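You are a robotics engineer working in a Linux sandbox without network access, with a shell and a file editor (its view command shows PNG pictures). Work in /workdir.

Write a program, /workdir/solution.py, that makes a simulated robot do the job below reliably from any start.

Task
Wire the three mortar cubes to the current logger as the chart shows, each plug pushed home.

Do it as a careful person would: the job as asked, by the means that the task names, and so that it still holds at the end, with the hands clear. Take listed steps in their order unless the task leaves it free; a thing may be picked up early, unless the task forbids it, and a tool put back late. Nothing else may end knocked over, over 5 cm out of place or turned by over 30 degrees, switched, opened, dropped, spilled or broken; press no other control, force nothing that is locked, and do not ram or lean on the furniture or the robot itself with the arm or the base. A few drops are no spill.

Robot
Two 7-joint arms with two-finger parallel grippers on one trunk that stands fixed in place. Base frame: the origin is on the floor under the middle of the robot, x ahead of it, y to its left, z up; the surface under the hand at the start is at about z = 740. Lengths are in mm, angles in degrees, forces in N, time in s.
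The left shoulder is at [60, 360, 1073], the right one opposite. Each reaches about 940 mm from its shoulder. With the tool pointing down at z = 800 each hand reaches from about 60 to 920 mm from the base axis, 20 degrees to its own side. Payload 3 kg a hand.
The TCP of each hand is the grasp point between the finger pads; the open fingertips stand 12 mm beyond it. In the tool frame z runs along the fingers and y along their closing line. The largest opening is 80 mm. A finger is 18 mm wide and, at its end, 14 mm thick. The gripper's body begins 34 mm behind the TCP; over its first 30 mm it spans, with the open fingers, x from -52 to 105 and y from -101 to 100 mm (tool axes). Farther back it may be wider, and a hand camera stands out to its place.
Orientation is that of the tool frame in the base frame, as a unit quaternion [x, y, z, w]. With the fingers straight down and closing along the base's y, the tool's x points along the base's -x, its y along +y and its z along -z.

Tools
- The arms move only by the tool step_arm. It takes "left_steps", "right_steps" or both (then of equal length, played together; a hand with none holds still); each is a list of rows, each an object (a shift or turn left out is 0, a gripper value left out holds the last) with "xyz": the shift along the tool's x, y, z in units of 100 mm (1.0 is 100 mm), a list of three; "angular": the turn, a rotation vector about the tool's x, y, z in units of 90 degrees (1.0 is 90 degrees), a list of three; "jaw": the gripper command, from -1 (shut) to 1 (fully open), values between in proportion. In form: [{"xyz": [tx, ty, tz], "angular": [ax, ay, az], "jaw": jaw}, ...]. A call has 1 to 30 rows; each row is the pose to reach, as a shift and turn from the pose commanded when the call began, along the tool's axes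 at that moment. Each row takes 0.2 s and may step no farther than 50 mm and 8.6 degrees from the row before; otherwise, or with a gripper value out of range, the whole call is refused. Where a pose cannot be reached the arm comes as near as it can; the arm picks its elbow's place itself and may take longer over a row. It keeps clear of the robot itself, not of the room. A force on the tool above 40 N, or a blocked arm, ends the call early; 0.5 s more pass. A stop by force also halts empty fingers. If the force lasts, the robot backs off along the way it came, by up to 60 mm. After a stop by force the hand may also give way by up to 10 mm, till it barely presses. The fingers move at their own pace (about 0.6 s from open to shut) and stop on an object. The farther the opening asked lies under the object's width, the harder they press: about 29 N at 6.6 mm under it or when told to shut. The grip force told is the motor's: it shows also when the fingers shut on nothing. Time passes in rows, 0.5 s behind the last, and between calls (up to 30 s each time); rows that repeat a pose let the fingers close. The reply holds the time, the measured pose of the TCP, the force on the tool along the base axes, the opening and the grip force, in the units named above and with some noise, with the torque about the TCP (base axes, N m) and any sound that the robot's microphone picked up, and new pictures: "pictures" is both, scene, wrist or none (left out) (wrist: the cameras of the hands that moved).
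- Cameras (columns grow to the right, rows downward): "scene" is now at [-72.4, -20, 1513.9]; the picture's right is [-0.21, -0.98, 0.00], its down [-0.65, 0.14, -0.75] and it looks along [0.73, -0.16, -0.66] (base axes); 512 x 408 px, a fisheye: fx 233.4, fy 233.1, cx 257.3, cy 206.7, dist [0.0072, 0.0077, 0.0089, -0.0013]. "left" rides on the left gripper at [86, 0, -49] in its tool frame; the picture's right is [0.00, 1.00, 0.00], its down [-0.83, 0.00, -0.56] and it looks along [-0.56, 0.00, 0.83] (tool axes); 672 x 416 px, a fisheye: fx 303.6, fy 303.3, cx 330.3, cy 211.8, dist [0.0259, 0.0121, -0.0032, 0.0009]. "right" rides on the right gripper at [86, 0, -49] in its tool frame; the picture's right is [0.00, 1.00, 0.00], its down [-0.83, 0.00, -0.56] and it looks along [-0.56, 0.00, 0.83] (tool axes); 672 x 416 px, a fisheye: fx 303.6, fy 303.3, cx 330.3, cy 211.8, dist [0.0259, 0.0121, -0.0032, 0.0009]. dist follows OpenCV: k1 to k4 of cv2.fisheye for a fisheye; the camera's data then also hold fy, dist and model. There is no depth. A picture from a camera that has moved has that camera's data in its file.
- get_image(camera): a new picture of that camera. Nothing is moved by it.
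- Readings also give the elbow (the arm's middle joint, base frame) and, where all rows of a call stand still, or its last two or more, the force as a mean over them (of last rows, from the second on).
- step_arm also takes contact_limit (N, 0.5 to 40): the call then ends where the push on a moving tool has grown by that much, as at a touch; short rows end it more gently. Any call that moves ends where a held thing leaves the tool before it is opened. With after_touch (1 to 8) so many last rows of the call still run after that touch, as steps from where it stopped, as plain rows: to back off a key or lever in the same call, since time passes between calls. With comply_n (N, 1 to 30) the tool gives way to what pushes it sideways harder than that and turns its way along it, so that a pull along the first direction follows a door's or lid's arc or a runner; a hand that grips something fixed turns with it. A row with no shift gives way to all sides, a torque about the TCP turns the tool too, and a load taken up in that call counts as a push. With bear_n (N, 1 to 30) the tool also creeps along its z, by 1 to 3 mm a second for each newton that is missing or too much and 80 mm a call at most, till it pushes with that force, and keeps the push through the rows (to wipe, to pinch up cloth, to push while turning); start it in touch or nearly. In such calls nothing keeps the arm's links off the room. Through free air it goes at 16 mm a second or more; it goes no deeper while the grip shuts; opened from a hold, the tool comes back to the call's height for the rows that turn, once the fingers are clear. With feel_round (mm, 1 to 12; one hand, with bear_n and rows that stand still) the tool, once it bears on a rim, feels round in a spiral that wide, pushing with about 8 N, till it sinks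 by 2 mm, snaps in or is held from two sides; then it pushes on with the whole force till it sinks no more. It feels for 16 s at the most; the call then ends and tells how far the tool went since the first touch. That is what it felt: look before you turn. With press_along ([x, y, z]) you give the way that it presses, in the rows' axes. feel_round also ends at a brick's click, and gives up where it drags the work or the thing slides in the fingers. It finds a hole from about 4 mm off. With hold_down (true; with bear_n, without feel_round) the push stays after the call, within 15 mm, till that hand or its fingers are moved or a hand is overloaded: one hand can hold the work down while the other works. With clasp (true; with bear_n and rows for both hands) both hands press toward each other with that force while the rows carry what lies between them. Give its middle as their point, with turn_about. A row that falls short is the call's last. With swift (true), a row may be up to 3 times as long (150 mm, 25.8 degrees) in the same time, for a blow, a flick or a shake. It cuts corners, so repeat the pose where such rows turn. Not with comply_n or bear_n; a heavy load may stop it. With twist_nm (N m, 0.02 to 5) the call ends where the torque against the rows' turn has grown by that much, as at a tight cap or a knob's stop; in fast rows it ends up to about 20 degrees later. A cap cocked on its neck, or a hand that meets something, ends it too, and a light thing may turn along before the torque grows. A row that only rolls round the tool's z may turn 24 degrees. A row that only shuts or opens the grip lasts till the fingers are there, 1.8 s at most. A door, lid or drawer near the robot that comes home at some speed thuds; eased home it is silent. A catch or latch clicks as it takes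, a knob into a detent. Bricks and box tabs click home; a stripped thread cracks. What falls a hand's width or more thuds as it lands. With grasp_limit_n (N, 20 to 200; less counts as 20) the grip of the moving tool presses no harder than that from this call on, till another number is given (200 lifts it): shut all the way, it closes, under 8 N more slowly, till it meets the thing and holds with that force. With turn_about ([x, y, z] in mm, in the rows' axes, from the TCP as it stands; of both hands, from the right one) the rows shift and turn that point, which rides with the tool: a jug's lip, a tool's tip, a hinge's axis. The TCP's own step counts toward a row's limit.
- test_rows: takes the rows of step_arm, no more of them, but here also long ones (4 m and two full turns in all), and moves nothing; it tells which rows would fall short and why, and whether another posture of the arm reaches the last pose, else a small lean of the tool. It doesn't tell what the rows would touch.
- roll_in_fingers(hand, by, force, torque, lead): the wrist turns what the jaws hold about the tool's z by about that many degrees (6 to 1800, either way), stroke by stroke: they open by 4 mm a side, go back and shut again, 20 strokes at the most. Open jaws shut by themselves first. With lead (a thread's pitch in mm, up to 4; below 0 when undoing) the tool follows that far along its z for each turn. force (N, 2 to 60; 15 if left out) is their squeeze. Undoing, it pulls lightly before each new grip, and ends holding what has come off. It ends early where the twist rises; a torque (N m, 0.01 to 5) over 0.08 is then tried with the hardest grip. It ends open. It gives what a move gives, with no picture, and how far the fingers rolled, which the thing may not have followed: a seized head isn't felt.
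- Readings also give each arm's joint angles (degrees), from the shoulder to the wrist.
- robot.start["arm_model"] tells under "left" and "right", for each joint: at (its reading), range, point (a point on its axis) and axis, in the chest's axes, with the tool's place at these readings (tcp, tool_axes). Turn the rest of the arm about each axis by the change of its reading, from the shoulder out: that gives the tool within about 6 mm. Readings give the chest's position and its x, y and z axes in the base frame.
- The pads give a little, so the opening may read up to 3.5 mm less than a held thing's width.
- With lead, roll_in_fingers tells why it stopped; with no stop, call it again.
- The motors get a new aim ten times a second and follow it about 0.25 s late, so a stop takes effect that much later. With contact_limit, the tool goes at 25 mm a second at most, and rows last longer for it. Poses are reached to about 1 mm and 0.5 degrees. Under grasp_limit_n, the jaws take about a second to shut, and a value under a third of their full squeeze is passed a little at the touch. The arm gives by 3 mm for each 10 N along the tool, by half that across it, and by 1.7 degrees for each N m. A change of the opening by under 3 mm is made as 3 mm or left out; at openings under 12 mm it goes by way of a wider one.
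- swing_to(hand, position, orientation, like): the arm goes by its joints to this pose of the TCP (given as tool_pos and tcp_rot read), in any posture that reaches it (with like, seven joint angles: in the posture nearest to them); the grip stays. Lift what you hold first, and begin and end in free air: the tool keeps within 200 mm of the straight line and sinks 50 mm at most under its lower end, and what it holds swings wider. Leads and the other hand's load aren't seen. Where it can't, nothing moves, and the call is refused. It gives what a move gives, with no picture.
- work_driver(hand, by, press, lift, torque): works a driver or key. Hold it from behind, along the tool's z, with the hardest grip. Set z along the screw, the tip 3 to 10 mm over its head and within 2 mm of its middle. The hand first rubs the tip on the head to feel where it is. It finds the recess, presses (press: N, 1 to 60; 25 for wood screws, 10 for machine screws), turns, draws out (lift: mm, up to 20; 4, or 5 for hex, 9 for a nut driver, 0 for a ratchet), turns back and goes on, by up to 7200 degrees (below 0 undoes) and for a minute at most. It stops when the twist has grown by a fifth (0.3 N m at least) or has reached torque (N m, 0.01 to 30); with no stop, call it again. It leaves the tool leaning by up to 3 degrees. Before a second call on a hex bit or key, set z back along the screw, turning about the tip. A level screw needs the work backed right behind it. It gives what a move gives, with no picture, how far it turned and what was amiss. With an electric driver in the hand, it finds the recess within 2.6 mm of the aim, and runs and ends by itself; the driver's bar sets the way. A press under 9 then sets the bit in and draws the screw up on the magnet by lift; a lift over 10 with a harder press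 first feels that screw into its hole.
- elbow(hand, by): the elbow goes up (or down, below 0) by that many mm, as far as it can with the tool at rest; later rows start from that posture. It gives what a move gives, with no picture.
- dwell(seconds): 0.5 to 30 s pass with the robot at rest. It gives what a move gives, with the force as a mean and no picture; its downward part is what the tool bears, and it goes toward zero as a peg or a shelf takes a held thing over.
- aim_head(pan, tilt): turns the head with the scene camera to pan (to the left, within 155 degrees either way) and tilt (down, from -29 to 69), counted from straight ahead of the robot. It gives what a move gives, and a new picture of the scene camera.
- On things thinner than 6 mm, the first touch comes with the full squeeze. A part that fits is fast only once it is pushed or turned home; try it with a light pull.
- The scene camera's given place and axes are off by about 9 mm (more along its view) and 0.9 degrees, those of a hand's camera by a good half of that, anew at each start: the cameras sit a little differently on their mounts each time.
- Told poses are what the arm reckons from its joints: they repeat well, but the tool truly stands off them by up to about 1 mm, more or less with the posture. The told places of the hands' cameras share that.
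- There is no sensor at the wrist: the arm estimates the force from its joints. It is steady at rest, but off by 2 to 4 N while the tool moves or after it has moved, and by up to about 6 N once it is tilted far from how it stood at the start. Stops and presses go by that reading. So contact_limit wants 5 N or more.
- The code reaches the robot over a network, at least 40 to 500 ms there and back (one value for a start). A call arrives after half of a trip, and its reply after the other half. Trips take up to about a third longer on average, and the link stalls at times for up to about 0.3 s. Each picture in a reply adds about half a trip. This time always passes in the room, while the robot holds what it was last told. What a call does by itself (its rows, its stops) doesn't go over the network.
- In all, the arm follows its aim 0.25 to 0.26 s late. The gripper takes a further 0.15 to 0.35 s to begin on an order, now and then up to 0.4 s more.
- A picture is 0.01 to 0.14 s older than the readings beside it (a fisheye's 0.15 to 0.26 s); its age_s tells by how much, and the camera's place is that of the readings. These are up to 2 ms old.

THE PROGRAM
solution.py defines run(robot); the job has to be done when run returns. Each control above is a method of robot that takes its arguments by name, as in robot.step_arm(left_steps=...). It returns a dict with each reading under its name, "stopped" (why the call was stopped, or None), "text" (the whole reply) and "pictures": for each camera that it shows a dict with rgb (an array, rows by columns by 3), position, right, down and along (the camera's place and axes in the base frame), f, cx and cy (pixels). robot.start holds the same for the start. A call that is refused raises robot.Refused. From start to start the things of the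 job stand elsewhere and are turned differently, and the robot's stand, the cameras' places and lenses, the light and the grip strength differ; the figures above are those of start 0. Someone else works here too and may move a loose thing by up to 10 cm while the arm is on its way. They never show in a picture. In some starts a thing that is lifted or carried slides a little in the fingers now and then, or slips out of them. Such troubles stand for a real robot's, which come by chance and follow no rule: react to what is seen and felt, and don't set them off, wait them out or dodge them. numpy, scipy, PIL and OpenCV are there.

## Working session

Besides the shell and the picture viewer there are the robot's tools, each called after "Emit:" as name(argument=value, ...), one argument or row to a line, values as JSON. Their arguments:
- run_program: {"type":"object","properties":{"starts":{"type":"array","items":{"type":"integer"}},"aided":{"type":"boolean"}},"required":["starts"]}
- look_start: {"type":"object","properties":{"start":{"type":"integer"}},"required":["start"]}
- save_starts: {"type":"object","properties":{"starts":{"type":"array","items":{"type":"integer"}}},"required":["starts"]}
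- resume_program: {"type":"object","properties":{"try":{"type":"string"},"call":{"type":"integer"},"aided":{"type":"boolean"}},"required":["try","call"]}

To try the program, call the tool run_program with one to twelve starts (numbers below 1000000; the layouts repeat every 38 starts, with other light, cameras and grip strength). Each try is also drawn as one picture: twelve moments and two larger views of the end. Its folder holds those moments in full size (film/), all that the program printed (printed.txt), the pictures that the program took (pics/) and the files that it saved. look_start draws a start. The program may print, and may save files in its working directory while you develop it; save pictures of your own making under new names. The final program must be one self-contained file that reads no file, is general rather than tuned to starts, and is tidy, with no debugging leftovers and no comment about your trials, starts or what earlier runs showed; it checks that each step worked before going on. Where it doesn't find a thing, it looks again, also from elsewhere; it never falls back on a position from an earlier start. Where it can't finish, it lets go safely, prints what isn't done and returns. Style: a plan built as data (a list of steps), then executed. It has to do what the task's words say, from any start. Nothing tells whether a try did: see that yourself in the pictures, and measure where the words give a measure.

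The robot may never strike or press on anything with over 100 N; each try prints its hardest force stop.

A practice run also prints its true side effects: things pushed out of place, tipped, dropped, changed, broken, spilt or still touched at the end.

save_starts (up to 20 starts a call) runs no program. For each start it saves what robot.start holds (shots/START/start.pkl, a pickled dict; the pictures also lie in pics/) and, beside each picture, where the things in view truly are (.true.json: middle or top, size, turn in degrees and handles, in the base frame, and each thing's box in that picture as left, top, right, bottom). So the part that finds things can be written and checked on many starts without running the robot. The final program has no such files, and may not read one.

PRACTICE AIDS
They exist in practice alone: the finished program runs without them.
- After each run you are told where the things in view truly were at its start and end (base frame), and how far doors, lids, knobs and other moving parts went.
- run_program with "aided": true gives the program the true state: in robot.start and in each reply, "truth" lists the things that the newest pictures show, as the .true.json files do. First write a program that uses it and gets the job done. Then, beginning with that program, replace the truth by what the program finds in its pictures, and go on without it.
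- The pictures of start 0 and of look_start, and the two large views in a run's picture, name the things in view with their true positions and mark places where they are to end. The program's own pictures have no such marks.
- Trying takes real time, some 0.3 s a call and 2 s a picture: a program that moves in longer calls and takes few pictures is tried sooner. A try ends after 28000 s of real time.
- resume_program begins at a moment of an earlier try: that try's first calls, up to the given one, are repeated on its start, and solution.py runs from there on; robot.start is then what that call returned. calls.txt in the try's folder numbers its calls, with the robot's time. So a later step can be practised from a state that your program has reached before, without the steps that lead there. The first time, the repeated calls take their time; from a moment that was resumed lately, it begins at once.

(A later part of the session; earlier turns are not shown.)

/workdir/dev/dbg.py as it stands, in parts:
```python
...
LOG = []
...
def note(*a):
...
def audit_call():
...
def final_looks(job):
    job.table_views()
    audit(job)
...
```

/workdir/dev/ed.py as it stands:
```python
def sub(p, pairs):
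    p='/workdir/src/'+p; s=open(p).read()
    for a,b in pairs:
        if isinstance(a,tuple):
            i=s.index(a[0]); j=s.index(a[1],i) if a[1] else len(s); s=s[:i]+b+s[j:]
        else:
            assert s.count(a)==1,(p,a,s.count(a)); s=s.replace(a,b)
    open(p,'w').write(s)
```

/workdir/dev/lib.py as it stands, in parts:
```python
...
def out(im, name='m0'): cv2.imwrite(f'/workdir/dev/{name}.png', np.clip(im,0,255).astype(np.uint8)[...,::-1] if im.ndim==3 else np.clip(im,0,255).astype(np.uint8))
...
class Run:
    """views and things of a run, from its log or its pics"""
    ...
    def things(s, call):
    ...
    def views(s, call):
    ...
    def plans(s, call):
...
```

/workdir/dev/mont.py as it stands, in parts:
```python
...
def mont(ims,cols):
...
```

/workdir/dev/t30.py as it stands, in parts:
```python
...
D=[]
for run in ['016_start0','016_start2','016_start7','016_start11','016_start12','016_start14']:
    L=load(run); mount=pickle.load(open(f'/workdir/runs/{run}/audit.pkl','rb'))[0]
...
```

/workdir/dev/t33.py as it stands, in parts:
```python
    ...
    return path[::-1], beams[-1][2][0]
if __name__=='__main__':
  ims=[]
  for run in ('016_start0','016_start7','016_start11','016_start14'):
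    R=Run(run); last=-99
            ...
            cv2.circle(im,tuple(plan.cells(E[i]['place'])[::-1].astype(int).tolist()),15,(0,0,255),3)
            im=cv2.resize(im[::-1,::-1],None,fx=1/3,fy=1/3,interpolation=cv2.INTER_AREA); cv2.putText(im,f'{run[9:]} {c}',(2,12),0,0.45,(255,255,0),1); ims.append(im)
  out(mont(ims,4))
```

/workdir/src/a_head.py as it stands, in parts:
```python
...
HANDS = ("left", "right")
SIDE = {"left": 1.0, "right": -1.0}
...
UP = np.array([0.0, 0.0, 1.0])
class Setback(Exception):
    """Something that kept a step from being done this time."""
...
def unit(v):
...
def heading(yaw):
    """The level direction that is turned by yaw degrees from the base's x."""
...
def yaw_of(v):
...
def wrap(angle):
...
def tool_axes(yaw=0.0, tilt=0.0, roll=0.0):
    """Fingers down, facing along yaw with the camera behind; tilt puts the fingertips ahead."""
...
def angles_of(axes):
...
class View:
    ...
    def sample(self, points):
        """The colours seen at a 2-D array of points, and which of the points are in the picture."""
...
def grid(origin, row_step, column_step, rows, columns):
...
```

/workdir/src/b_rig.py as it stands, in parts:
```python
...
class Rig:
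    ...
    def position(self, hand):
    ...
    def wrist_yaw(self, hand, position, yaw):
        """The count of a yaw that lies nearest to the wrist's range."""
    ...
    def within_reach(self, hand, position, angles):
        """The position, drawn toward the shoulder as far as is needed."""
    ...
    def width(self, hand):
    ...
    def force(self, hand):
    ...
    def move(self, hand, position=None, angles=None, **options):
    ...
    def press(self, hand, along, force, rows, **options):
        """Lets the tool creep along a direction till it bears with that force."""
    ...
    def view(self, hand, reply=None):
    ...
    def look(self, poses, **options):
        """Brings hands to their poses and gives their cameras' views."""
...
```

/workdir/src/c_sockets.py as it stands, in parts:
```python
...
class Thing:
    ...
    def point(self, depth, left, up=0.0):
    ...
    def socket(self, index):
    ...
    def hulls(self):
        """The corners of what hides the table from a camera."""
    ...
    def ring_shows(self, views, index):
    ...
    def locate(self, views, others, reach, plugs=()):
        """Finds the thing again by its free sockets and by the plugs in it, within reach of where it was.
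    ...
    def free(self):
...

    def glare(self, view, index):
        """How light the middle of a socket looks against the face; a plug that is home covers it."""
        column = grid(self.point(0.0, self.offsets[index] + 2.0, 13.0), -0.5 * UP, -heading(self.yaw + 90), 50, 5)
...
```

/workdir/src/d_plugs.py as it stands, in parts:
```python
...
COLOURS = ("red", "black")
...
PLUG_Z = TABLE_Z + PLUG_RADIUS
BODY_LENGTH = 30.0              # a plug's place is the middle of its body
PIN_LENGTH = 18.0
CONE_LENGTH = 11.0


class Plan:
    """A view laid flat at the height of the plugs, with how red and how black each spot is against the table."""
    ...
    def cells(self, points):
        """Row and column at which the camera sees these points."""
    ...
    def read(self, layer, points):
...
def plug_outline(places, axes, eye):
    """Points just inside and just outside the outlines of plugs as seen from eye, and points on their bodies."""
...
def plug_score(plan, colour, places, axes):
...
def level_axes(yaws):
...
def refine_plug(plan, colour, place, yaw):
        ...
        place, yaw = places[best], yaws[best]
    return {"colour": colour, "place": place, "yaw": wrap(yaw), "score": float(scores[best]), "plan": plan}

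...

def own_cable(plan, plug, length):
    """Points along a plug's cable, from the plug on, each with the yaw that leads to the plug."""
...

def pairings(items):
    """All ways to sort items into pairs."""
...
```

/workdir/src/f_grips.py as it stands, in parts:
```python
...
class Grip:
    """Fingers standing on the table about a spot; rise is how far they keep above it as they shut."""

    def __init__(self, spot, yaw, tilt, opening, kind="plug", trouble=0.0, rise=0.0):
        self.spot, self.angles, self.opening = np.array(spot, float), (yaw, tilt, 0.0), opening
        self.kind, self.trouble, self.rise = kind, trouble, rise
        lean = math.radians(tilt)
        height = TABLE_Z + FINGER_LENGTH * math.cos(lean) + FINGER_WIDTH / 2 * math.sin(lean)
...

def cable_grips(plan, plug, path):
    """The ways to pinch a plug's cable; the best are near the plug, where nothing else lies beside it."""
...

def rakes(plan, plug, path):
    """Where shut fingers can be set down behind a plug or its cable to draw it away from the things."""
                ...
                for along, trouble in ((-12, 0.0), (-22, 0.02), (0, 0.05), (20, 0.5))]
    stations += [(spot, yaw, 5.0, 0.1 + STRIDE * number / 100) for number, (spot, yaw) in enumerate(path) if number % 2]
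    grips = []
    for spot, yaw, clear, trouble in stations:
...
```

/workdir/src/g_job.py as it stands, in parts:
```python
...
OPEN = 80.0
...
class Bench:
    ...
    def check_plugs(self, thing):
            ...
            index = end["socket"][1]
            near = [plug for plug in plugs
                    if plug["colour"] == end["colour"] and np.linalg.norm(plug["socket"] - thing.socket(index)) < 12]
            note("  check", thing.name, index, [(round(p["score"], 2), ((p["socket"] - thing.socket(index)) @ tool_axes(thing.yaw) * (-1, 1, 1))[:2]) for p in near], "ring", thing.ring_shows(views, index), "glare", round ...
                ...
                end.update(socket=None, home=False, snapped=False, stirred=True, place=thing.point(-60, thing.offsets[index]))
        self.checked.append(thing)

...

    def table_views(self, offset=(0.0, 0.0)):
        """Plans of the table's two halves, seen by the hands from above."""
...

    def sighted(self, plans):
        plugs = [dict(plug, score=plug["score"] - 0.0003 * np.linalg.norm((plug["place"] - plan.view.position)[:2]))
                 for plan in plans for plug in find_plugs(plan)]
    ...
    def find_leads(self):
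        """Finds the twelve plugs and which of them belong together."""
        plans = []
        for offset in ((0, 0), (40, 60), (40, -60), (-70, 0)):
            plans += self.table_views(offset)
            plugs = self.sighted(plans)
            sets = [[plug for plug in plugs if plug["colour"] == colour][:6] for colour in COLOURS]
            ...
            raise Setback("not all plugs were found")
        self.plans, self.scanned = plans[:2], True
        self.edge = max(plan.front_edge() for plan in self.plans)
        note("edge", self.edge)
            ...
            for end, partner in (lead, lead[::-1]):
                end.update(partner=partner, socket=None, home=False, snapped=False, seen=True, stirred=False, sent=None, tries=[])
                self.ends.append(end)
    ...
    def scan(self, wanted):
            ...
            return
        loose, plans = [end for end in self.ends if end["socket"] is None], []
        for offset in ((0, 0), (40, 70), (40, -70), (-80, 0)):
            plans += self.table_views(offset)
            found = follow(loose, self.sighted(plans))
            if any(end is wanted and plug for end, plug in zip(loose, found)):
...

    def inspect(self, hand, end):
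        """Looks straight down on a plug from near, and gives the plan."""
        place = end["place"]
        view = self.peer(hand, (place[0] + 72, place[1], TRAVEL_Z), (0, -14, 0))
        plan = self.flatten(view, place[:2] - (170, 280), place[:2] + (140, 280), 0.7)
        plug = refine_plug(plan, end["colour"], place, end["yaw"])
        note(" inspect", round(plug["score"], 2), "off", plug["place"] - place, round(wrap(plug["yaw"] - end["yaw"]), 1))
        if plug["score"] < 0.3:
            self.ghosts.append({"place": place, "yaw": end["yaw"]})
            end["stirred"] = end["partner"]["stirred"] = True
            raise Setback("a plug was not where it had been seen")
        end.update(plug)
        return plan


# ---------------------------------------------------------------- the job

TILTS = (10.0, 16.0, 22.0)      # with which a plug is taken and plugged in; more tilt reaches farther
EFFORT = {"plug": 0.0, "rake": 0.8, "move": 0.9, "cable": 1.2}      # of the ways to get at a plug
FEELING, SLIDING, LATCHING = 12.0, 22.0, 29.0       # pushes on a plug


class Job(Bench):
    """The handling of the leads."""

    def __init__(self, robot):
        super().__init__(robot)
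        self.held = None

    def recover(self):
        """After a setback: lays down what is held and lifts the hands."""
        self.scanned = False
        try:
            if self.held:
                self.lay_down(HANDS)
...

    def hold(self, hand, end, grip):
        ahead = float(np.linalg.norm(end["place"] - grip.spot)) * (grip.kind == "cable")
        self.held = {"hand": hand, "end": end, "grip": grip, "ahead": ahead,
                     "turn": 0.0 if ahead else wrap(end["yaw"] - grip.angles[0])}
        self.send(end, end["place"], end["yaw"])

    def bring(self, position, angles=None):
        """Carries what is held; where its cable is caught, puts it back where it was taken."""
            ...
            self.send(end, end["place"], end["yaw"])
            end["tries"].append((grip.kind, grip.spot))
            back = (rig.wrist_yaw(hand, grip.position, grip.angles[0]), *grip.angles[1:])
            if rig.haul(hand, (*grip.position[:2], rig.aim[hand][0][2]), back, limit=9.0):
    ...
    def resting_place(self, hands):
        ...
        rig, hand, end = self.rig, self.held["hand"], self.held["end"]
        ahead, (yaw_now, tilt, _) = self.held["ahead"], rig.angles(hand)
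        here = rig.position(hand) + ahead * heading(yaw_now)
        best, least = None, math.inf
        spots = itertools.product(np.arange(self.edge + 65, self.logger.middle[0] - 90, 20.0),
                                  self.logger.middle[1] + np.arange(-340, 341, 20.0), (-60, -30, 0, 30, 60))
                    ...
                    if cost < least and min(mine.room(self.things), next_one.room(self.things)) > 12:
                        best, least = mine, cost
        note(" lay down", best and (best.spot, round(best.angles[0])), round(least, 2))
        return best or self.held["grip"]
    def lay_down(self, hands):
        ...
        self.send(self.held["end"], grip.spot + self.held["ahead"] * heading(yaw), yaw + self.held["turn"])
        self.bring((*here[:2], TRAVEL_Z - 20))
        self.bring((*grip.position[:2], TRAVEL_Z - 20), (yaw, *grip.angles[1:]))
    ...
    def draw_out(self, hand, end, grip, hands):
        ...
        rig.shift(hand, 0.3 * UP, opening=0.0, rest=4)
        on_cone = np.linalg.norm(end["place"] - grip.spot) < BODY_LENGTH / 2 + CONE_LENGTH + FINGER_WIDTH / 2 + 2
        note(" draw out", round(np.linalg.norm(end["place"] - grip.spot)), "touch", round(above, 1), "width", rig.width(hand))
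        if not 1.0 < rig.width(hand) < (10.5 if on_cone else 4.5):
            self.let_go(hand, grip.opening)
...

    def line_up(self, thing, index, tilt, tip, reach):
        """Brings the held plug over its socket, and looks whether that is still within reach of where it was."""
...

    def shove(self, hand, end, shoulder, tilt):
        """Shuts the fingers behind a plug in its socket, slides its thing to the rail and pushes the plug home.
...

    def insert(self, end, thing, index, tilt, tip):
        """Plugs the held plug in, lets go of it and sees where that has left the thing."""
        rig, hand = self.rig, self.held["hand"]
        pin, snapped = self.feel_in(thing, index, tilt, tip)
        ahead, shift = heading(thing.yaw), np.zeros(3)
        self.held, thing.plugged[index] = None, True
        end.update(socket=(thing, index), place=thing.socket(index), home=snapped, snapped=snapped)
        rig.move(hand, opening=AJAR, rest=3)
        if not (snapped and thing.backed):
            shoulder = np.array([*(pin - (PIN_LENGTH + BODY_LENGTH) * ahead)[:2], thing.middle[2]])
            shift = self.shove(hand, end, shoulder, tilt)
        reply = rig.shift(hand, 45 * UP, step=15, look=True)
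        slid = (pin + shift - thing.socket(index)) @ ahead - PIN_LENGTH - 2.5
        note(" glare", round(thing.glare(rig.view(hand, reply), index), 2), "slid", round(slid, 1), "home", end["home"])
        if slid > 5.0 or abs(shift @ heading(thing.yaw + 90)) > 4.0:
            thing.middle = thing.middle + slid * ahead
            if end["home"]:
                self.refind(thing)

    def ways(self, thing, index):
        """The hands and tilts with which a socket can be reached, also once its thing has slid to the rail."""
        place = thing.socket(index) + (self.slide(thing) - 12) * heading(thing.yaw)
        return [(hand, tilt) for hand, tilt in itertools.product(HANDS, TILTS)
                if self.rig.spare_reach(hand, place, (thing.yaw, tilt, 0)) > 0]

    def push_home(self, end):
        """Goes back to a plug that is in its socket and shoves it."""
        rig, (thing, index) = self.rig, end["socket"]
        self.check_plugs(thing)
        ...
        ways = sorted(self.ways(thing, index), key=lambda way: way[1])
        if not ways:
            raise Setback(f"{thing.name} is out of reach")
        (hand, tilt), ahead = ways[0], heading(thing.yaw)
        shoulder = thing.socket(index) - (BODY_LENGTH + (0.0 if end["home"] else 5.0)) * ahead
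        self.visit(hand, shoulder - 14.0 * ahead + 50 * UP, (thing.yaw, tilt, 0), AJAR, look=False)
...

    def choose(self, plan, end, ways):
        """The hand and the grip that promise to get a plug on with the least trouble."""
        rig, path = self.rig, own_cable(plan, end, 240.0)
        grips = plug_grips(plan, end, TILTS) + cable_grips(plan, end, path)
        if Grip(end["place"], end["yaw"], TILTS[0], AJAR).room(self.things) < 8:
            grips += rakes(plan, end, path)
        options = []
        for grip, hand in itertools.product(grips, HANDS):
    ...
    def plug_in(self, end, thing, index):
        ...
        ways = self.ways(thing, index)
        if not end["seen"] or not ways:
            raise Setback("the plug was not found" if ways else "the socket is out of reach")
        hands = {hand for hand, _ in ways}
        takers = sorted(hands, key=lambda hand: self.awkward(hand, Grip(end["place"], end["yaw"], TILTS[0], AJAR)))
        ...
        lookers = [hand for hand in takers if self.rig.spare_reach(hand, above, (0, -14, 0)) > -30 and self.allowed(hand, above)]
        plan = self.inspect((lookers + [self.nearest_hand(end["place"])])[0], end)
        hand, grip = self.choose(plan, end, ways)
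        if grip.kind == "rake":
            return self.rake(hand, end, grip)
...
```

View /workdir/dev/m0.png

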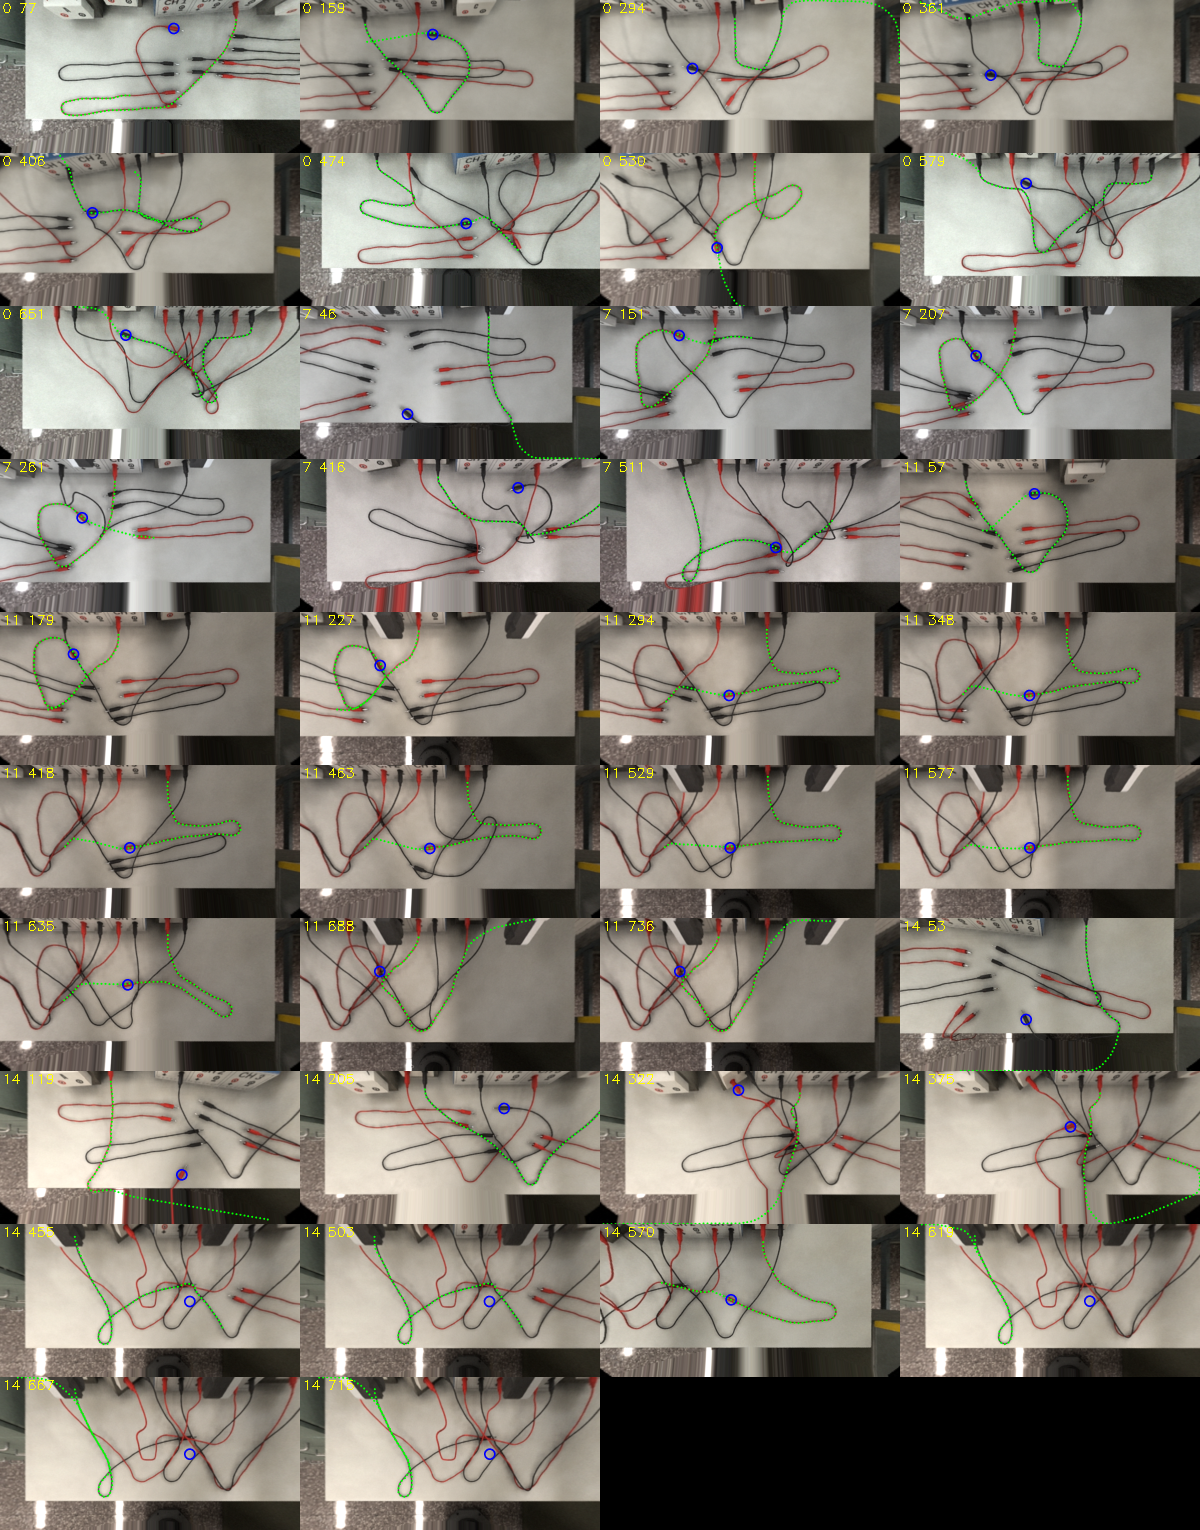

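```bash
cd /workdir/dev; cat > t34.py <<'EOF'
from lib import *
CABLE_LENGTH = 650.0
def far_end(plan, colour, start, yaw, guess, W=600):
    flat = plan.cells(np.array([start, start + 5 * heading(yaw)])) * plan.cell + plan.low
    beams = trace(plan, colour, np.array([*flat[0], PLUG_Z]), yaw_of(flat[1] - flat[0]), CABLE_LENGTH + 40, W)
    best=(1e9,)
    for k in range(len(beams)-22,len(beams)):
        points, yaws, costs, _ = beams[k]
        axes = level_axes(yaws); places = points + (BODY_LENGTH / 2 + CONE_LENGTH) * axes
        total = costs - 0.1*k - A*np.maximum(plug_score(plan, colour, places, axes),-0.5) + np.minimum(np.linalg.norm(places-guess,axis=1)/B,5)
        i=int(np.argmin(total))
        best=min(best,(total[i],k,i))
    _,k,index=best; path=[]
    for points, yaws, _, before in reversed(beams[:k+1]):
        path.append((points[index], yaws[index])); index = before[index]
    return path
if __name__=='__main__':
  cases=[]
  for run in ('016_start0','016_start2','016_start7','016_start11','016_start12','016_start14'):
    R=Run(run); last=-99
    for a in R.audit:
        c=a['call']; E=a['ends']
        todo=[i for i,e in enumerate(E) if not e['socket'] and E[i^1]['socket']]
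        if not todo or c-last<45: continue
        last=c; T=R.things(c); x=T[0].middle[0]
        i=min(todo,key=lambda i:E[i]['seen'])
        if run=='016_start12' and i==9 and c>180: continue
        t=T[E[i^1]['socket'][0]]; s=t.socket(E[i^1]['socket'][1])
        v=min(R.views(c),key=lambda v:abs(v.position[1]-(s[1]+E[i]['place'][1])/2))
        plan=Plan(v,(x-420,v.position[1]-450),(x+40,v.position[1]+450),[h for t in T for h in t.hulls()])
        true=np.array([667,59,PLUG_Z]) if run=='016_start14' and not E[i]['seen'] else E[i]['place']
        cases.append((f'{run[9:]} {c}',plan,E[i],s-41*heading(t.yaw),t.yaw+180,true))
    del R
  for A,B,W in ((12,1e9,250),(12,1e9,800),(25,1e9,800),(25,40,800),(25,40,2000)):
    ims=[]; res=[]; t0=time.time()
    for name,plan,e,s,yaw,true in cases:
        path=far_end(plan,e['colour'],s,yaw,true+(40,-30,0),W)
        d=np.linalg.norm(path[-1+1][0]+26*heading(path[0][1])-true); res.append(d)
        if d>25:
            im=np.ascontiguousarray(np.clip(plan.rgb*1.2,0,255).astype(np.uint8))
            for p,_ in path[::3]: cv2.circle(im,tuple(plan.cells(p)[::-1].astype(int).tolist()),3,(0,255,0),-1)
            cv2.circle(im,tuple(plan.cells(true)[::-1].astype(int).tolist()),15,(0,0,255),3)
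            im=cv2.resize(im[::-1,::-1],None,fx=.44,fy=.44,interpolation=cv2.INTER_AREA); cv2.putText(im,name,(2,12),0,0.45,(255,255,0),1); ims.append(im)
    print(A,B,W,sum(np.array(res)<25),len(res),round((time.time()-t0)/len(res),2))
  out(mont(ims,3))
EOF
time python3 t34.py
```

```text
12 1000000000.0 250 23 52 0.11
12 1000000000.0 800 35 52 0.32
25 1000000000.0 800 36 52 0.34
25 40 800 36 52 0.34
25 40 2000 38 52 0.88
real	1m50.178s
user	1m48.290s
sys	0m1.858s
```

View /workdir/dev/m0.png

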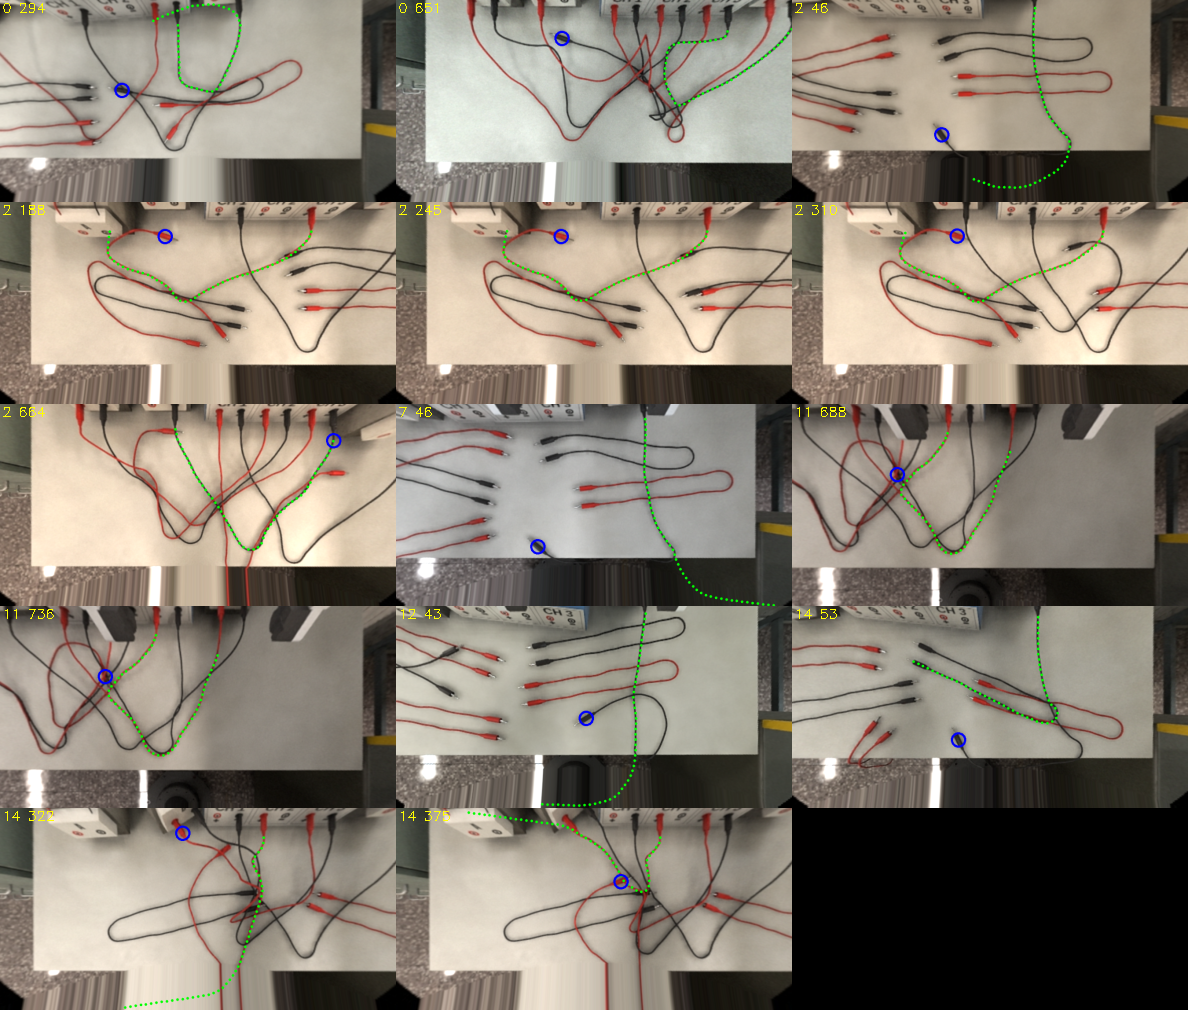

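```bash
cd /workdir; grep -h "draw out" runs/01[3-6]*/notes.txt | awk '{print $NF}' | sort -n | uniq -c | tr '\n' ';'; echo; cd dev; cat > t35.py <<'EOF'
from lib import *
import lib
old=plug_score
def new(plan, colour, places, axes):
    inner, outer, body = plug_outline(places, axes, plan.view.position)
    own, other = plan.mask[colour], plan.cover[colour]
    edges = plan.read(own, inner) - plan.read(own, outer) + K1 * plan.read(other, inner)
    mine=plan.read(own, body)
    filled = 0.6 * mine + 0.4 * plan.read(plan.dark, body) + K2*plan.read(other, body)
    return (0.4 * edges[..., :14].mean(-1) + 0.25 * edges[..., 14:20].mean(-1) + 0.35 * edges[..., 20:].mean(-1)
            - 1.5 * (1 - filled.mean(-1)))
cases=[]
for run in ('016_start0','016_start2','016_start7','016_start11','016_start14'):
    R=Run(run); last=-99
    for a in R.audit:
        c=a['call']
        if c-last<90 and (run,c) not in (('016_start11',205),('016_start14',455)): continue
        last=c
        for plan in R.plans(c):
            plan.cover={k:np.clip(plan.dark-plan.mask[k],0,1)*(plan.mask[COLOURS[k=='red']]>0.3) for k in COLOURS}
            del plan.rgb
            cases.append((run,c,plan,[e for e in a['ends'] if not e['socket']]))
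    del R
for K1,K2 in ((0,0),(0.3,0.3),(0.4,0.45)):
    lib.plug_score=new
    true,false=[],[]
    for run,c,plan,E in cases:
        for p in find_plugs(plan,0.15):
            if np.linalg.norm((p['place']-plan.view.position)[:2])>280: continue
            hid=[np.array([667,59,PLUG_Z])] if run=='016_start14' and c>450 else []
            ok=any(np.linalg.norm(e['place']-p['place'])<10 for e in E if e['colour']==p['colour']) or any(np.linalg.norm(h-p['place'])<14 for h in hid)
            (true if ok else false).append(p['score'])
    print(K1,K2,len(cases),'true',np.histogram(true,[.15,.25,.35,.45,.55,.7,2])[0],'false',np.histogram(false,[.15,.25,.35,.45,.55,.7,2])[0])
EOF
time python3 t35.py
```

```text
     12 0.0;      1 1.1;      2 1.5;      2 1.9;      4 2.0;      4 2.2;      2 2.3;      4 2.4;      1 2.5;      2 2.7;      1 4.3;
0 0 72 true [  3   7   8  23  69 287] false [11 13  1  1  1  1]
0.3 0.3 72 true [  5   6   8  22  74 289] false [17 11  4  2  1  1]
0.4 0.45 72 true [  5   6   9  19  75 292] false [22 12  5  2  2  1]
real	1m33.761s
user	1m30.775s
sys	0m2.268s
```

```bash
cd /workdir/dev; cat > e7.py <<'EOF'
from ed import sub
sub('c_sockets.py',[(("\n    def glare(",None),"")])
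sub('d_plugs.py',[
("CONE_LENGTH = 11.0\n","CONE_LENGTH = 11.0\nCABLE_LENGTH = 650.0            # from cone to cone\n"),
(("def own_cable(","def pairings("),'''def retrace(beams, index):
    """The points and yaws of a traced cable, from one of its last points back to its start."""
    path = []
    for points, yaws, _, before in reversed(beams):
        path.append((points[index], wrap(yaws[index])))
        index = before[index]
    return path


def own_cable(plan, plug, length):
    """Points along a plug's cable, from the plug on, each with the yaw that leads to the plug."""
    beams = trace(plan, plug["colour"], tail(plug), plug["yaw"] + 180, length + 40, 600)
    path = [(point, wrap(yaw + 180)) for point, yaw in retrace(beams, 0)[::-1][:int(length / STRIDE)]]
    return list(itertools.takewhile(lambda item: plan.read(plan.table.astype(np.float32), item[0][None])[0] > 0.5, path))


def far_end(plan, plug, guess, avoid):
    """Follows a plug's cable to the plug at its other end; gives that plug and the cable from there on."""
    flat = plan.cells(np.array([tail(plug), tail(plug) - 5 * heading(plug["yaw"])])) * plan.cell + plan.low
    beams = trace(plan, plug["colour"], np.array([*flat[0], PLUG_Z]), yaw_of(flat[1] - flat[0]), CABLE_LENGTH + 40, 2000)
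    ends = []
    for count in range(len(beams) - 22, len(beams)):
        points, yaws, costs, _ = beams[count]
        places = points + (BODY_LENGTH / 2 + CONE_LENGTH) * level_axes(yaws)
        scores = plug_score(plan, plug["colour"], places, level_axes(yaws))
        costs = costs - 0.1 * count - 25 * np.maximum(scores, -0.5) + np.minimum(np.linalg.norm(places - guess, axis=1) / 40, 5)
        costs = costs + sum(30.0 * (np.linalg.norm(places - place, axis=1) < 20) for place in avoid)
        ends.append((costs.min(), count, int(np.argmin(costs))))
    _, count, index = min(ends)
    path = retrace(beams[:count + 1], index)
    place = path[0][0] + (BODY_LENGTH / 2 + CONE_LENGTH) * heading(path[0][1])
    return refine_plug(plan, plug["colour"], place, path[0][1]), path[1:int(0.65 * len(path))]


'''),
('"score": float(scores[best]), "plan": plan}','"score": float(scores[best])}'),
])
sub('f_grips.py',[
('''    def __init__(self, spot, yaw, tilt, opening, kind="plug", trouble=0.0, rise=0.0):
''','''    def __init__(self, spot, yaw, tilt, opening, kind="plug", trouble=0.0, rise=0.0, length=0.0):
'''),
("        self.kind, self.trouble, self.rise = kind, trouble, rise\n","        self.kind, self.trouble, self.rise, self.length = kind, trouble, rise, length\n"),
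('''    """Fingers standing on the table about a spot; rise is how far they keep above it as they shut."""''',
 '''    """Fingers standing on the table about a spot.

    Rise is how far they keep above it as they shut, length how far the spot lies from the plug along its cable."""'''),
(("def cable_grips(","def rakes("),'''def cable_grips(plan, path):
    """The ways to pinch a plug's cable; the best are near the plug, where nothing else lies beside it."""
    return [Grip(spot, yaw, 4.0, 15.0, "cable", length=BODY_LENGTH / 2 + CONE_LENGTH + STRIDE * (number + 1),
                 trouble=STRIDE * number / 130 + litter(plan, plan.dark, spot, yaw, (-11, 11), (5.5, 22)).sum() / 12)
            for number, (spot, yaw) in enumerate(path) if number % 2 == 0]


'''),
("for number, (spot, yaw) in enumerate(path) if number % 2]\n    grips = []","for number, (spot, yaw) in enumerate(path[:40]) if number % 2]\n    grips = []"),
])
open('/workdir/src/f_grips.py','a').write('''

# ---------------------------------------------------------------- the plug in the fingers

SHEET = grid((0, -8, -8), (0, 0, 0.5), (0, 0.5, 0), 84, 33)     # across the fingers, in the tool frame
PROFILE = np.array([(along, 5.1) for along in range(-15, 16, 5)] + [(-19, 3.5), (-22.5, 2.9), (-26, 2.3)])


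def held_plug(sheets, eye, colour, tip, tilt):
    """How far a held plug has pitched in the fingers, and how far that has raised the tip of its pin.

    The sheets are what the hand's camera saw between the fingers before several backgrounds."""
    sheets = np.array(sheets)
    red, green = sheets[..., 0], sheets[..., 1]
    if colour == "red":
        own = np.clip(((red - green) / (red + green + 0.07) - 0.2) * 8, -1, 1).min(0)
    else:
        own = np.clip((0.5 - sheets.max((0, 3))) * 10, -1, 1)
    own = np.where(np.ptp(sheets, axis=0).max(-1) < 0.1, np.maximum(own, -0.2), own)
    rays = unit(SHEET - eye)
    past_fingers = eye[2] + rays[..., 2] * (FINGER_WIDTH / 2 - eye[0]) / rays[..., 0] > FINGER_LENGTH + 1
    clear = (np.abs(SHEET[..., 1]) < 3.2) | past_fingers | (colour == "red")
    axis = tool_axes(0, tilt)[0]
    pivot = tip - axis * tip[0] / axis[0]
    aside, fits = unit(np.cross(pivot - eye, (0, 1, 0))), []
    for pitch, shift in itertools.product(np.arange(-36, 37, 1.5), np.arange(-6, 6.1, 0.5)):
        axis = tool_axes(0, tilt + pitch)[0]
        moved = pivot + shift * aside + np.linalg.norm(tip - pivot) * axis
        balls = moved + (PROFILE[:, :1] - BODY_LENGTH / 2 - PIN_LENGTH) * axis - eye
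        inside = (PROFILE[:, 1] - np.sqrt(np.sum(balls ** 2, 1) - (rays[clear] @ balls.T) ** 2)).max(1)
        fit = own[clear] @ np.clip(2 * inside + 0.5, 0, 1) - 2.0 * abs(shift) - 0.7 * abs(pitch)
        fits.append((fit, pitch, (tool_axes(0, tilt) @ (moved - tip))[2]))
    return max(fits)[1:]
''')
sub('g_job.py',[
(("            near = [plug for plug in plugs\n","        self.checked.append(thing)"),'''            offsets = [(plug["socket"] - thing.socket(index)) @ tool_axes(thing.yaw) for plug in plugs if plug["colour"] == end["colour"]]
            outs = [out for out, aside, _ in offsets if -10 < out < 24 and abs(aside) < 9]
            note("  check", thing.name, index, np.array(outs), "ring", thing.ring_shows(views, index), "home", end["home"], "call", len(LOG))
            if outs:
                end["out"] = float(np.median(outs))
                end["home"] &= end["out"] < 4.0
            elif thing.ring_shows(views, index):
                thing.plugged[index], self.scanned = False, False
                end.update(socket=None, home=False, snapped=False, stirred=True)
'''),
(("    def table_views(","    def sighted("),'''    def table_views(self):
        """Plans of the table's two halves as the hands see them from above; then more, from other places."""
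        rig, (x, y, _), angles, plans = self.rig, self.logger.middle, (0, -18, 0), []
        self.rise()
        for back, left in ((120, 0), (80, 70), (80, -70), (190, 0)):
            places = {hand: rig.within_reach(hand, np.array([x - back, y + left + 160 * SIDE[hand], VIEW_Z]), angles) for hand in HANDS}
            for hand in [] if plans else sorted(HANDS, key=lambda hand: rig.aim[hand][0][2]):
                self.swing(hand, places[hand], angles)
            views = rig.look({hand: (places[hand], angles) for hand in HANDS}, opening=OPEN)
            audit_call()
            plans += [self.flatten(view, (x - 390, view.position[1] - 330), (x + 40, view.position[1] + 330)) for view in views]
            self.plans = plans[:2]
            yield plans

'''),
(("        plans = []\n        for offset in ((0, 0), (40, 60)","            plugs = self.sighted(plans)"),"        for plans in self.table_views():\n"),
("        self.plans, self.scanned = plans[:2], True\n        self.edge","        self.scanned = True\n        self.edge"),
("end.update(partner=partner, socket=None, home=False, snapped=False, seen=True, stirred=False, sent=None, tries=[])",
 "end.update(partner=partner, socket=None, home=False, snapped=False, out=0.0, misses=0,\n                           seen=True, stirred=False, sent=None, tries=[])"),
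(("        loose, plans = [end for end","            found = follow("),'''        loose = [end for end in self.ends if end["socket"] is None]
        for plans in self.table_views():
'''),
("        self.plans, self.scanned = plans[:2], True\n        audit","        self.scanned = True\n        audit"),
(("    def inspect(","\n\n# ---------------------------------------------------------------- the job"),'''    def inspect(self, hand, end):
        """Looks straight down on a plug from near; gives the plan, or None if no plug shows there."""
        place = end["place"]
        view = self.peer(hand, (place[0] + 72, place[1], TRAVEL_Z), (0, -14, 0))
        plan = self.flatten(view, place[:2] - (300, 300), place[:2] + (140, 300), 0.7)
        plug = refine_plug(plan, end["colour"], place, end["yaw"])
        if plug["score"] < 0.4:
            nearby = find_plugs(self.flatten(view, place[:2] - 60, place[:2] + 60, 0.7))
            plug = max([plug] + [p for p in nearby if p["colour"] == end["colour"] and apart(p, end) < 22], key=lambda p: p["score"])
        note(" inspect", round(plug["score"], 2), "off", plug["place"] - place, round(wrap(plug["yaw"] - end["yaw"]), 1))
        if plug["score"] < 0.3:
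            self.ghosts.append({"place": place, "yaw": end["yaw"]})
            end["stirred"] = end["partner"]["stirred"] = True
            return None
        end.update(plug)
        return plan

    def seek(self, end):
        """Finds a plug that does not show by the cable from the lead's other end; gives the plan and that cable."""
        partner, x = end["partner"], self.logger.middle[0]
        if partner["socket"]:
            thing, index = partner["socket"]
            partner = dict(partner, place=thing.point(-BODY_LENGTH / 2, thing.offsets[index]), yaw=thing.yaw)
        sought = [spot for kind, spot in end["tries"] if kind == "seek"]
        position = np.array([x - 90, (partner["place"][1] + end["place"][1]) / 2 + (0, 60, -60)[len(sought) % 3], VIEW_Z])
        view = self.peer(self.nearest_hand(position), position, (0, -18, 0))
        plan = self.flatten(view, (x - 420, view.position[1] - 450), (x + 40, view.position[1] + 450))
        taken = [other["place"] for other in self.ends if other is not end and other["seen"] and not other["socket"]]
        plug, path = far_end(plan, partner, end["place"], taken + sought[-2:])
        note(" sought", plug["place"], round(plug["yaw"]), round(plug["score"], 2), "call", len(LOG))
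        end.update(plug, sent=None)
        end["tries"].append(("seek", plug["place"]))
        return plan, path
'''),
# laying down
(("    def hold(","    def bring("),'''    def hold(self, hand, end, grip):
        self.held = {"hand": hand, "end": end, "grip": grip, "turn": 0.0 if grip.length else wrap(end["yaw"] - grip.angles[0])}
        self.send(end, end["place"], end["yaw"])

'''),
('''            end["tries"].append((grip.kind, grip.spot))
            back =''','''            end["tries"] += [(kind, grip.spot) for kind in (["cable"] if grip.length else ["plug", "move"] * 2)]
            back ='''),
('''        ahead, (yaw_now, tilt, _) = self.held["ahead"], rig.angles(hand)
''','''        ahead, (yaw_now, tilt, _) = self.held["grip"].length, rig.angles(hand)
'''),
("        best, least = None, math.inf\n        spots","        best, least = (self.held[\"grip\"], end[\"place\"], end[\"yaw\"]), math.inf\n        spots"),
("                        best, least = mine, cost\n","                        best, least = (mine, place, next_one.angles[0]), cost\n"),
(('        note(" lay down"',"        self.bring((*here[:2], TRAVEL_Z - 20))"),'''        note(" lay down", best[1], round(best[2]), round(least, 2))
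        return best

    def trailing_place(self):
        """A spot to which a cable that is pinched far from its plug can be drawn, so that the plug trails into the open."""
        rig, hand, end, grip = self.rig, self.held["hand"], self.held["end"], self.held["grip"]
        partner = end["partner"]
        slack = CABLE_LENGTH - grip.length if partner["socket"] else math.inf
        best, least = (grip, end["place"], end["yaw"]), math.inf
        for x, y in itertools.product(np.arange(self.edge + 20, self.logger.middle[0] - 90, 20.0),
                                      self.logger.middle[1] + np.arange(-440, 441, 20.0)):
            mine = Grip((x, y, PLUG_Z), *grip.angles[:2], AJAR)
            way = end["place"] - mine.spot
            drawn = max(np.linalg.norm(way) - 0.9 * grip.length, 0.0)
            next_one = Grip(end["place"] - drawn * unit(way), yaw_of(way), TILTS[0], AJAR)
            cost = abs(110 - drawn) / 30 + np.linalg.norm(mine.spot - grip.spot) / 200
            if (cost < least and np.linalg.norm(mine.spot - partner["place"]) < slack and self.allowed(hand, mine.spot)
                    and mine.spare_reach(rig, hand) > 0 and mine.room(self.things) > 12):
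                cost += 10 * (1 - bare_share(self.plans, next_one.spot, yaw_of(way))) + max(15 - next_one.room(self.things), 0) / 10
                if cost < least:
                    best, least = (mine, next_one.spot, yaw_of(way)), cost
        note(" lay trail", best[0].spot, best[1], round(least, 2))
        return best

    def lay_down(self, hands):
        rig, hand = self.rig, self.held["hand"]
        grip, *pose = self.trailing_place() if self.held["grip"].length > 130 else self.resting_place(hands)
        yaw, here = rig.wrist_yaw(hand, grip.position, grip.angles[0]), rig.aim[hand][0]
        self.send(self.held["end"], *pose)
'''),
('''        on_cone = np.linalg.norm(end["place"] - grip.spot) < BODY_LENGTH / 2 + CONE_LENGTH + FINGER_WIDTH / 2 + 2
        note(" draw out", round(np.linalg.norm(end["place"] - grip.spot)), "touch", round(above, 1), "width", rig.width(hand))
        if not 1.0 <''','''        on_cone = grip.length < BODY_LENGTH / 2 + CONE_LENGTH + FINGER_WIDTH / 2 + 2
        note(" draw out", round(grip.length), "touch", round(above, 1), "width", rig.width(hand))
        if not 0.3 <'''),
# plugging in
(("    def line_up(","    def shove("),'''    def glance(self, position=None, angles=None, **options):
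        """Moves the held plug and looks; keeps what shows between the fingers."""
        rig, hand = self.rig, self.held["hand"]
        view = rig.view(hand, rig.move(hand, position, angles, look=True, **options))
        sheet = view.sample(rig.position(hand) + SHEET @ rig.axes(hand).T)[0]
        self.held.setdefault("sheets", []).append(sheet / np.percentile(view.rgb, 75))
        return view

    def line_up(self, thing, index, tilt, tip):
        """Brings the held plug before its socket; sees that this is where it was, and that the plug still sits true."""
        rig, hand, end = self.rig, self.held["hand"], self.held["end"]
        over, was = self.approach(thing, index, tilt, tip, -60.0), thing.socket(index)
        angles, views = (rig.wrist_yaw(hand, over, thing.yaw), tilt, 0), []
        side = math.copysign(30.0, over[1] - end["partner"]["place"][1])
        self.bring((*rig.aim[hand][0][:2], TRAVEL_Z - 20))
        for left in (-side, side):
            self.send(end, over, thing.yaw)
            self.bring((over[0], over[1] + left, TRAVEL_Z), angles)
            views.append(self.glance())
            seen = thing.locate(views, self.others(thing), 14.0)
            if index in seen and len(seen) >= min(len(thing.free()), 2):
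                break
        note(" lined up", seen, thing.socket(index) - was, round(thing.yaw, 1), "w", rig.width(hand), "F", rig.force(hand), "side", left == side)
        if not 8.5 < rig.width(hand) < 12.5:
            raise Setback("a plug slipped from the fingers")
        if not seen:
            self.lay_down(HANDS)
            self.refind(thing)
            raise Setback(f"{thing.name} was not where it had been seen")
        before = self.approach(thing, index, tilt, tip, -30.0)
        self.glance((*before[:2], TRAVEL_Z - 25), (rig.wrist_yaw(hand, before, thing.yaw), tilt, 0), step=20)
        eye = (self.glance(before, step=20).position - rig.position(hand)) @ rig.axes(hand)
        pitch, raised = held_plug(self.held["sheets"], eye, end["colour"], tip, tilt)
        note(" held", pitch, round(raised, 1), "call", len(LOG))
        pickle.dump((self.held["sheets"], eye, end["colour"], tip, tilt), open(f"held_{len(LOG)}.pkl", "wb"))
        if (abs(pitch) > 9.0 or abs(raised) > 4.5) and end["misses"] < 2:
            end["misses"] += 1
            raise Setback("a plug has turned in the fingers")

    def sinks(self, hand, ahead):
        """How far the held plug follows a small move downward; with its pin in a socket it hardly does."""
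        rig, start = self.rig, self.rig.position(hand)
        relief = 1.5 + 0.4 * max(-rig.force(hand) @ ahead, 0.0)
        rig.move(hand, start - relief * ahead - 4.5 * UP, step=2.5, rest=1)
        sunk = start[2] - rig.position(hand)[2]
        note("  wiggle", rig.position(hand) - start, rig.force(hand))
        rig.shift(hand, 4.5 * UP, step=3)
        return sunk

    def feel_in(self, thing, index, tilt, tip):
        """Feels the held plug into its socket; gives whether its pin is in, and whether it went in cleanly.

        A thing may give way before a pin that has missed, so depth alone does not show that the pin is in."""
        rig, hand, ahead, snaps = self.rig, self.held["hand"], heading(thing.yaw), self.rig.snaps
        rig.move(hand, self.approach(thing, index, tilt, tip, -11.0), step=8, rest=1)
        reply = rig.press(hand, ahead, FEELING, 10, feel_round=min(4 + 1.5 * self.held["end"]["misses"], 9))
        back, aside, down = (rig.position(hand) + rig.axes(hand) @ tip - thing.socket(index)) @ tool_axes(thing.yaw)
        turned = abs(angles_of(rig.axes(hand))[1] - tilt)
        note(" feel", 4, np.array([-back, aside, -down]), round(turned, 1), reply.get("heard"), reply.get(f"the {hand} tool went since the first touch"), rig.force(hand), rig.width(hand), str(reply["stopped"])[30:50], "call", len(LOG))
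        if rig.snaps > snaps:
            return True, True
        sunk = self.sinks(hand, ahead) if back < -4.0 else math.inf
        return sunk < 3.2, sunk < 1.7 and turned < 2.0 and back < -7.0 and max(abs(aside), abs(down)) < 3.0

'''),
(("    def insert(","    def ways("),'''    def insert(self, end, thing, index, tilt, tip):
        """Plugs the held plug in, lets go of it and sees where that has left the thing."""
        rig, hand = self.rig, self.held["hand"]
        self.line_up(thing, index, tilt, tip)
        ahead, snaps, shift = heading(thing.yaw), rig.snaps, np.zeros(3)
        is_in, clean = self.feel_in(thing, index, tilt, tip)
        pin, snapped = rig.position(hand) + rig.axes(hand) @ tip, rig.snaps > snaps
        thing.plugged[index] = True
        end.update(socket=(thing, index), home=snapped, snapped=snapped, out=5.0, misses=end["misses"] + (not clean))
        if not is_in:
            rig.shift(hand, -45.0 * ahead, step=6)
            self.lay_down(HANDS)
            return self.check_plugs(thing)
        self.held = None
        end.update(place=thing.point(-50, thing.offsets[index]), yaw=thing.yaw, sent=None)
        rig.move(hand, opening=AJAR, rest=3)
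        if clean and not (snapped and thing.backed):
            shoulder = np.array([*(pin - (PIN_LENGTH + BODY_LENGTH) * ahead)[:2], thing.middle[2]])
            shift = self.shove(hand, end, shoulder, tilt)
        rig.shift(hand, 45 * UP, step=15)
        slid = (pin + shift - thing.socket(index)) @ ahead - PIN_LENGTH - 2.5
        note(" slid", round(slid, 1), "home", end["home"], "clean", clean)
        if slid > 5.0 or abs(shift @ heading(thing.yaw + 90)) > 4.0:
            thing.middle = thing.middle + slid * ahead
            if end["home"]:
                self.refind(thing)

'''),
('''(BODY_LENGTH + (0.0 if end["home"] else 5.0)) * ahead''','''(BODY_LENGTH + max(end["out"], 0.0 if end["home"] else 4.0)) * ahead'''),
('''    def choose(self, plan, end, ways):
        """The hand and the grip that promise to get a plug on with the least trouble."""
        rig, path = self.rig, own_cable(plan, end, 240.0)
        grips = plug_grips(plan, end, TILTS) + cable_grips(plan, end, path)
        if Grip(end["place"], end["yaw"], TILTS[0], AJAR).room(self.things) < 8:
            grips += rakes(plan, end, path)
''','''    def choose(self, plan, end, path, ways):
        """The hand and the grip that promise to get a plug on with the least trouble."""
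        rig, grips = self.rig, cable_grips(plan, path)
        if end["score"] > 0.3:
            grips += plug_grips(plan, end, TILTS)
            if Grip(end["place"], end["yaw"], TILTS[0], AJAR).room(self.things) < 8:
                grips += rakes(plan, end, path)
'''),
('''        if not end["seen"] or not ways:
            raise Setback("the plug was not found" if ways else "the socket is out of reach")
''','''        if not ways:
            raise Setback("the socket is out of reach")
'''),
('''        plan = self.inspect((lookers + [self.nearest_hand(end["place"])])[0], end)
        hand, grip = self.choose(plan, end, ways)
''','''        plan = self.inspect((lookers + [self.nearest_hand(end["place"])])[0], end) if end["seen"] else None
        plan, path = (plan, own_cable(plan, end, 420.0)) if plan else self.seek(end)
        hand, grip = self.choose(plan, end, path, ways)
'''),
('''        plugs = [dict(plug, score''','''        plugs = [dict(plug, score'''),
])
EOF
python3 e7.py && cd .. && sed -i 's/    job.table_views()/    next(job.table_views())/' dev/dbg.py && ./build.sh && grep -n '"plan"\]\|\["ahead"\]\|pin_is_in\|glare' src/*.py
```

```text
(no output)
```

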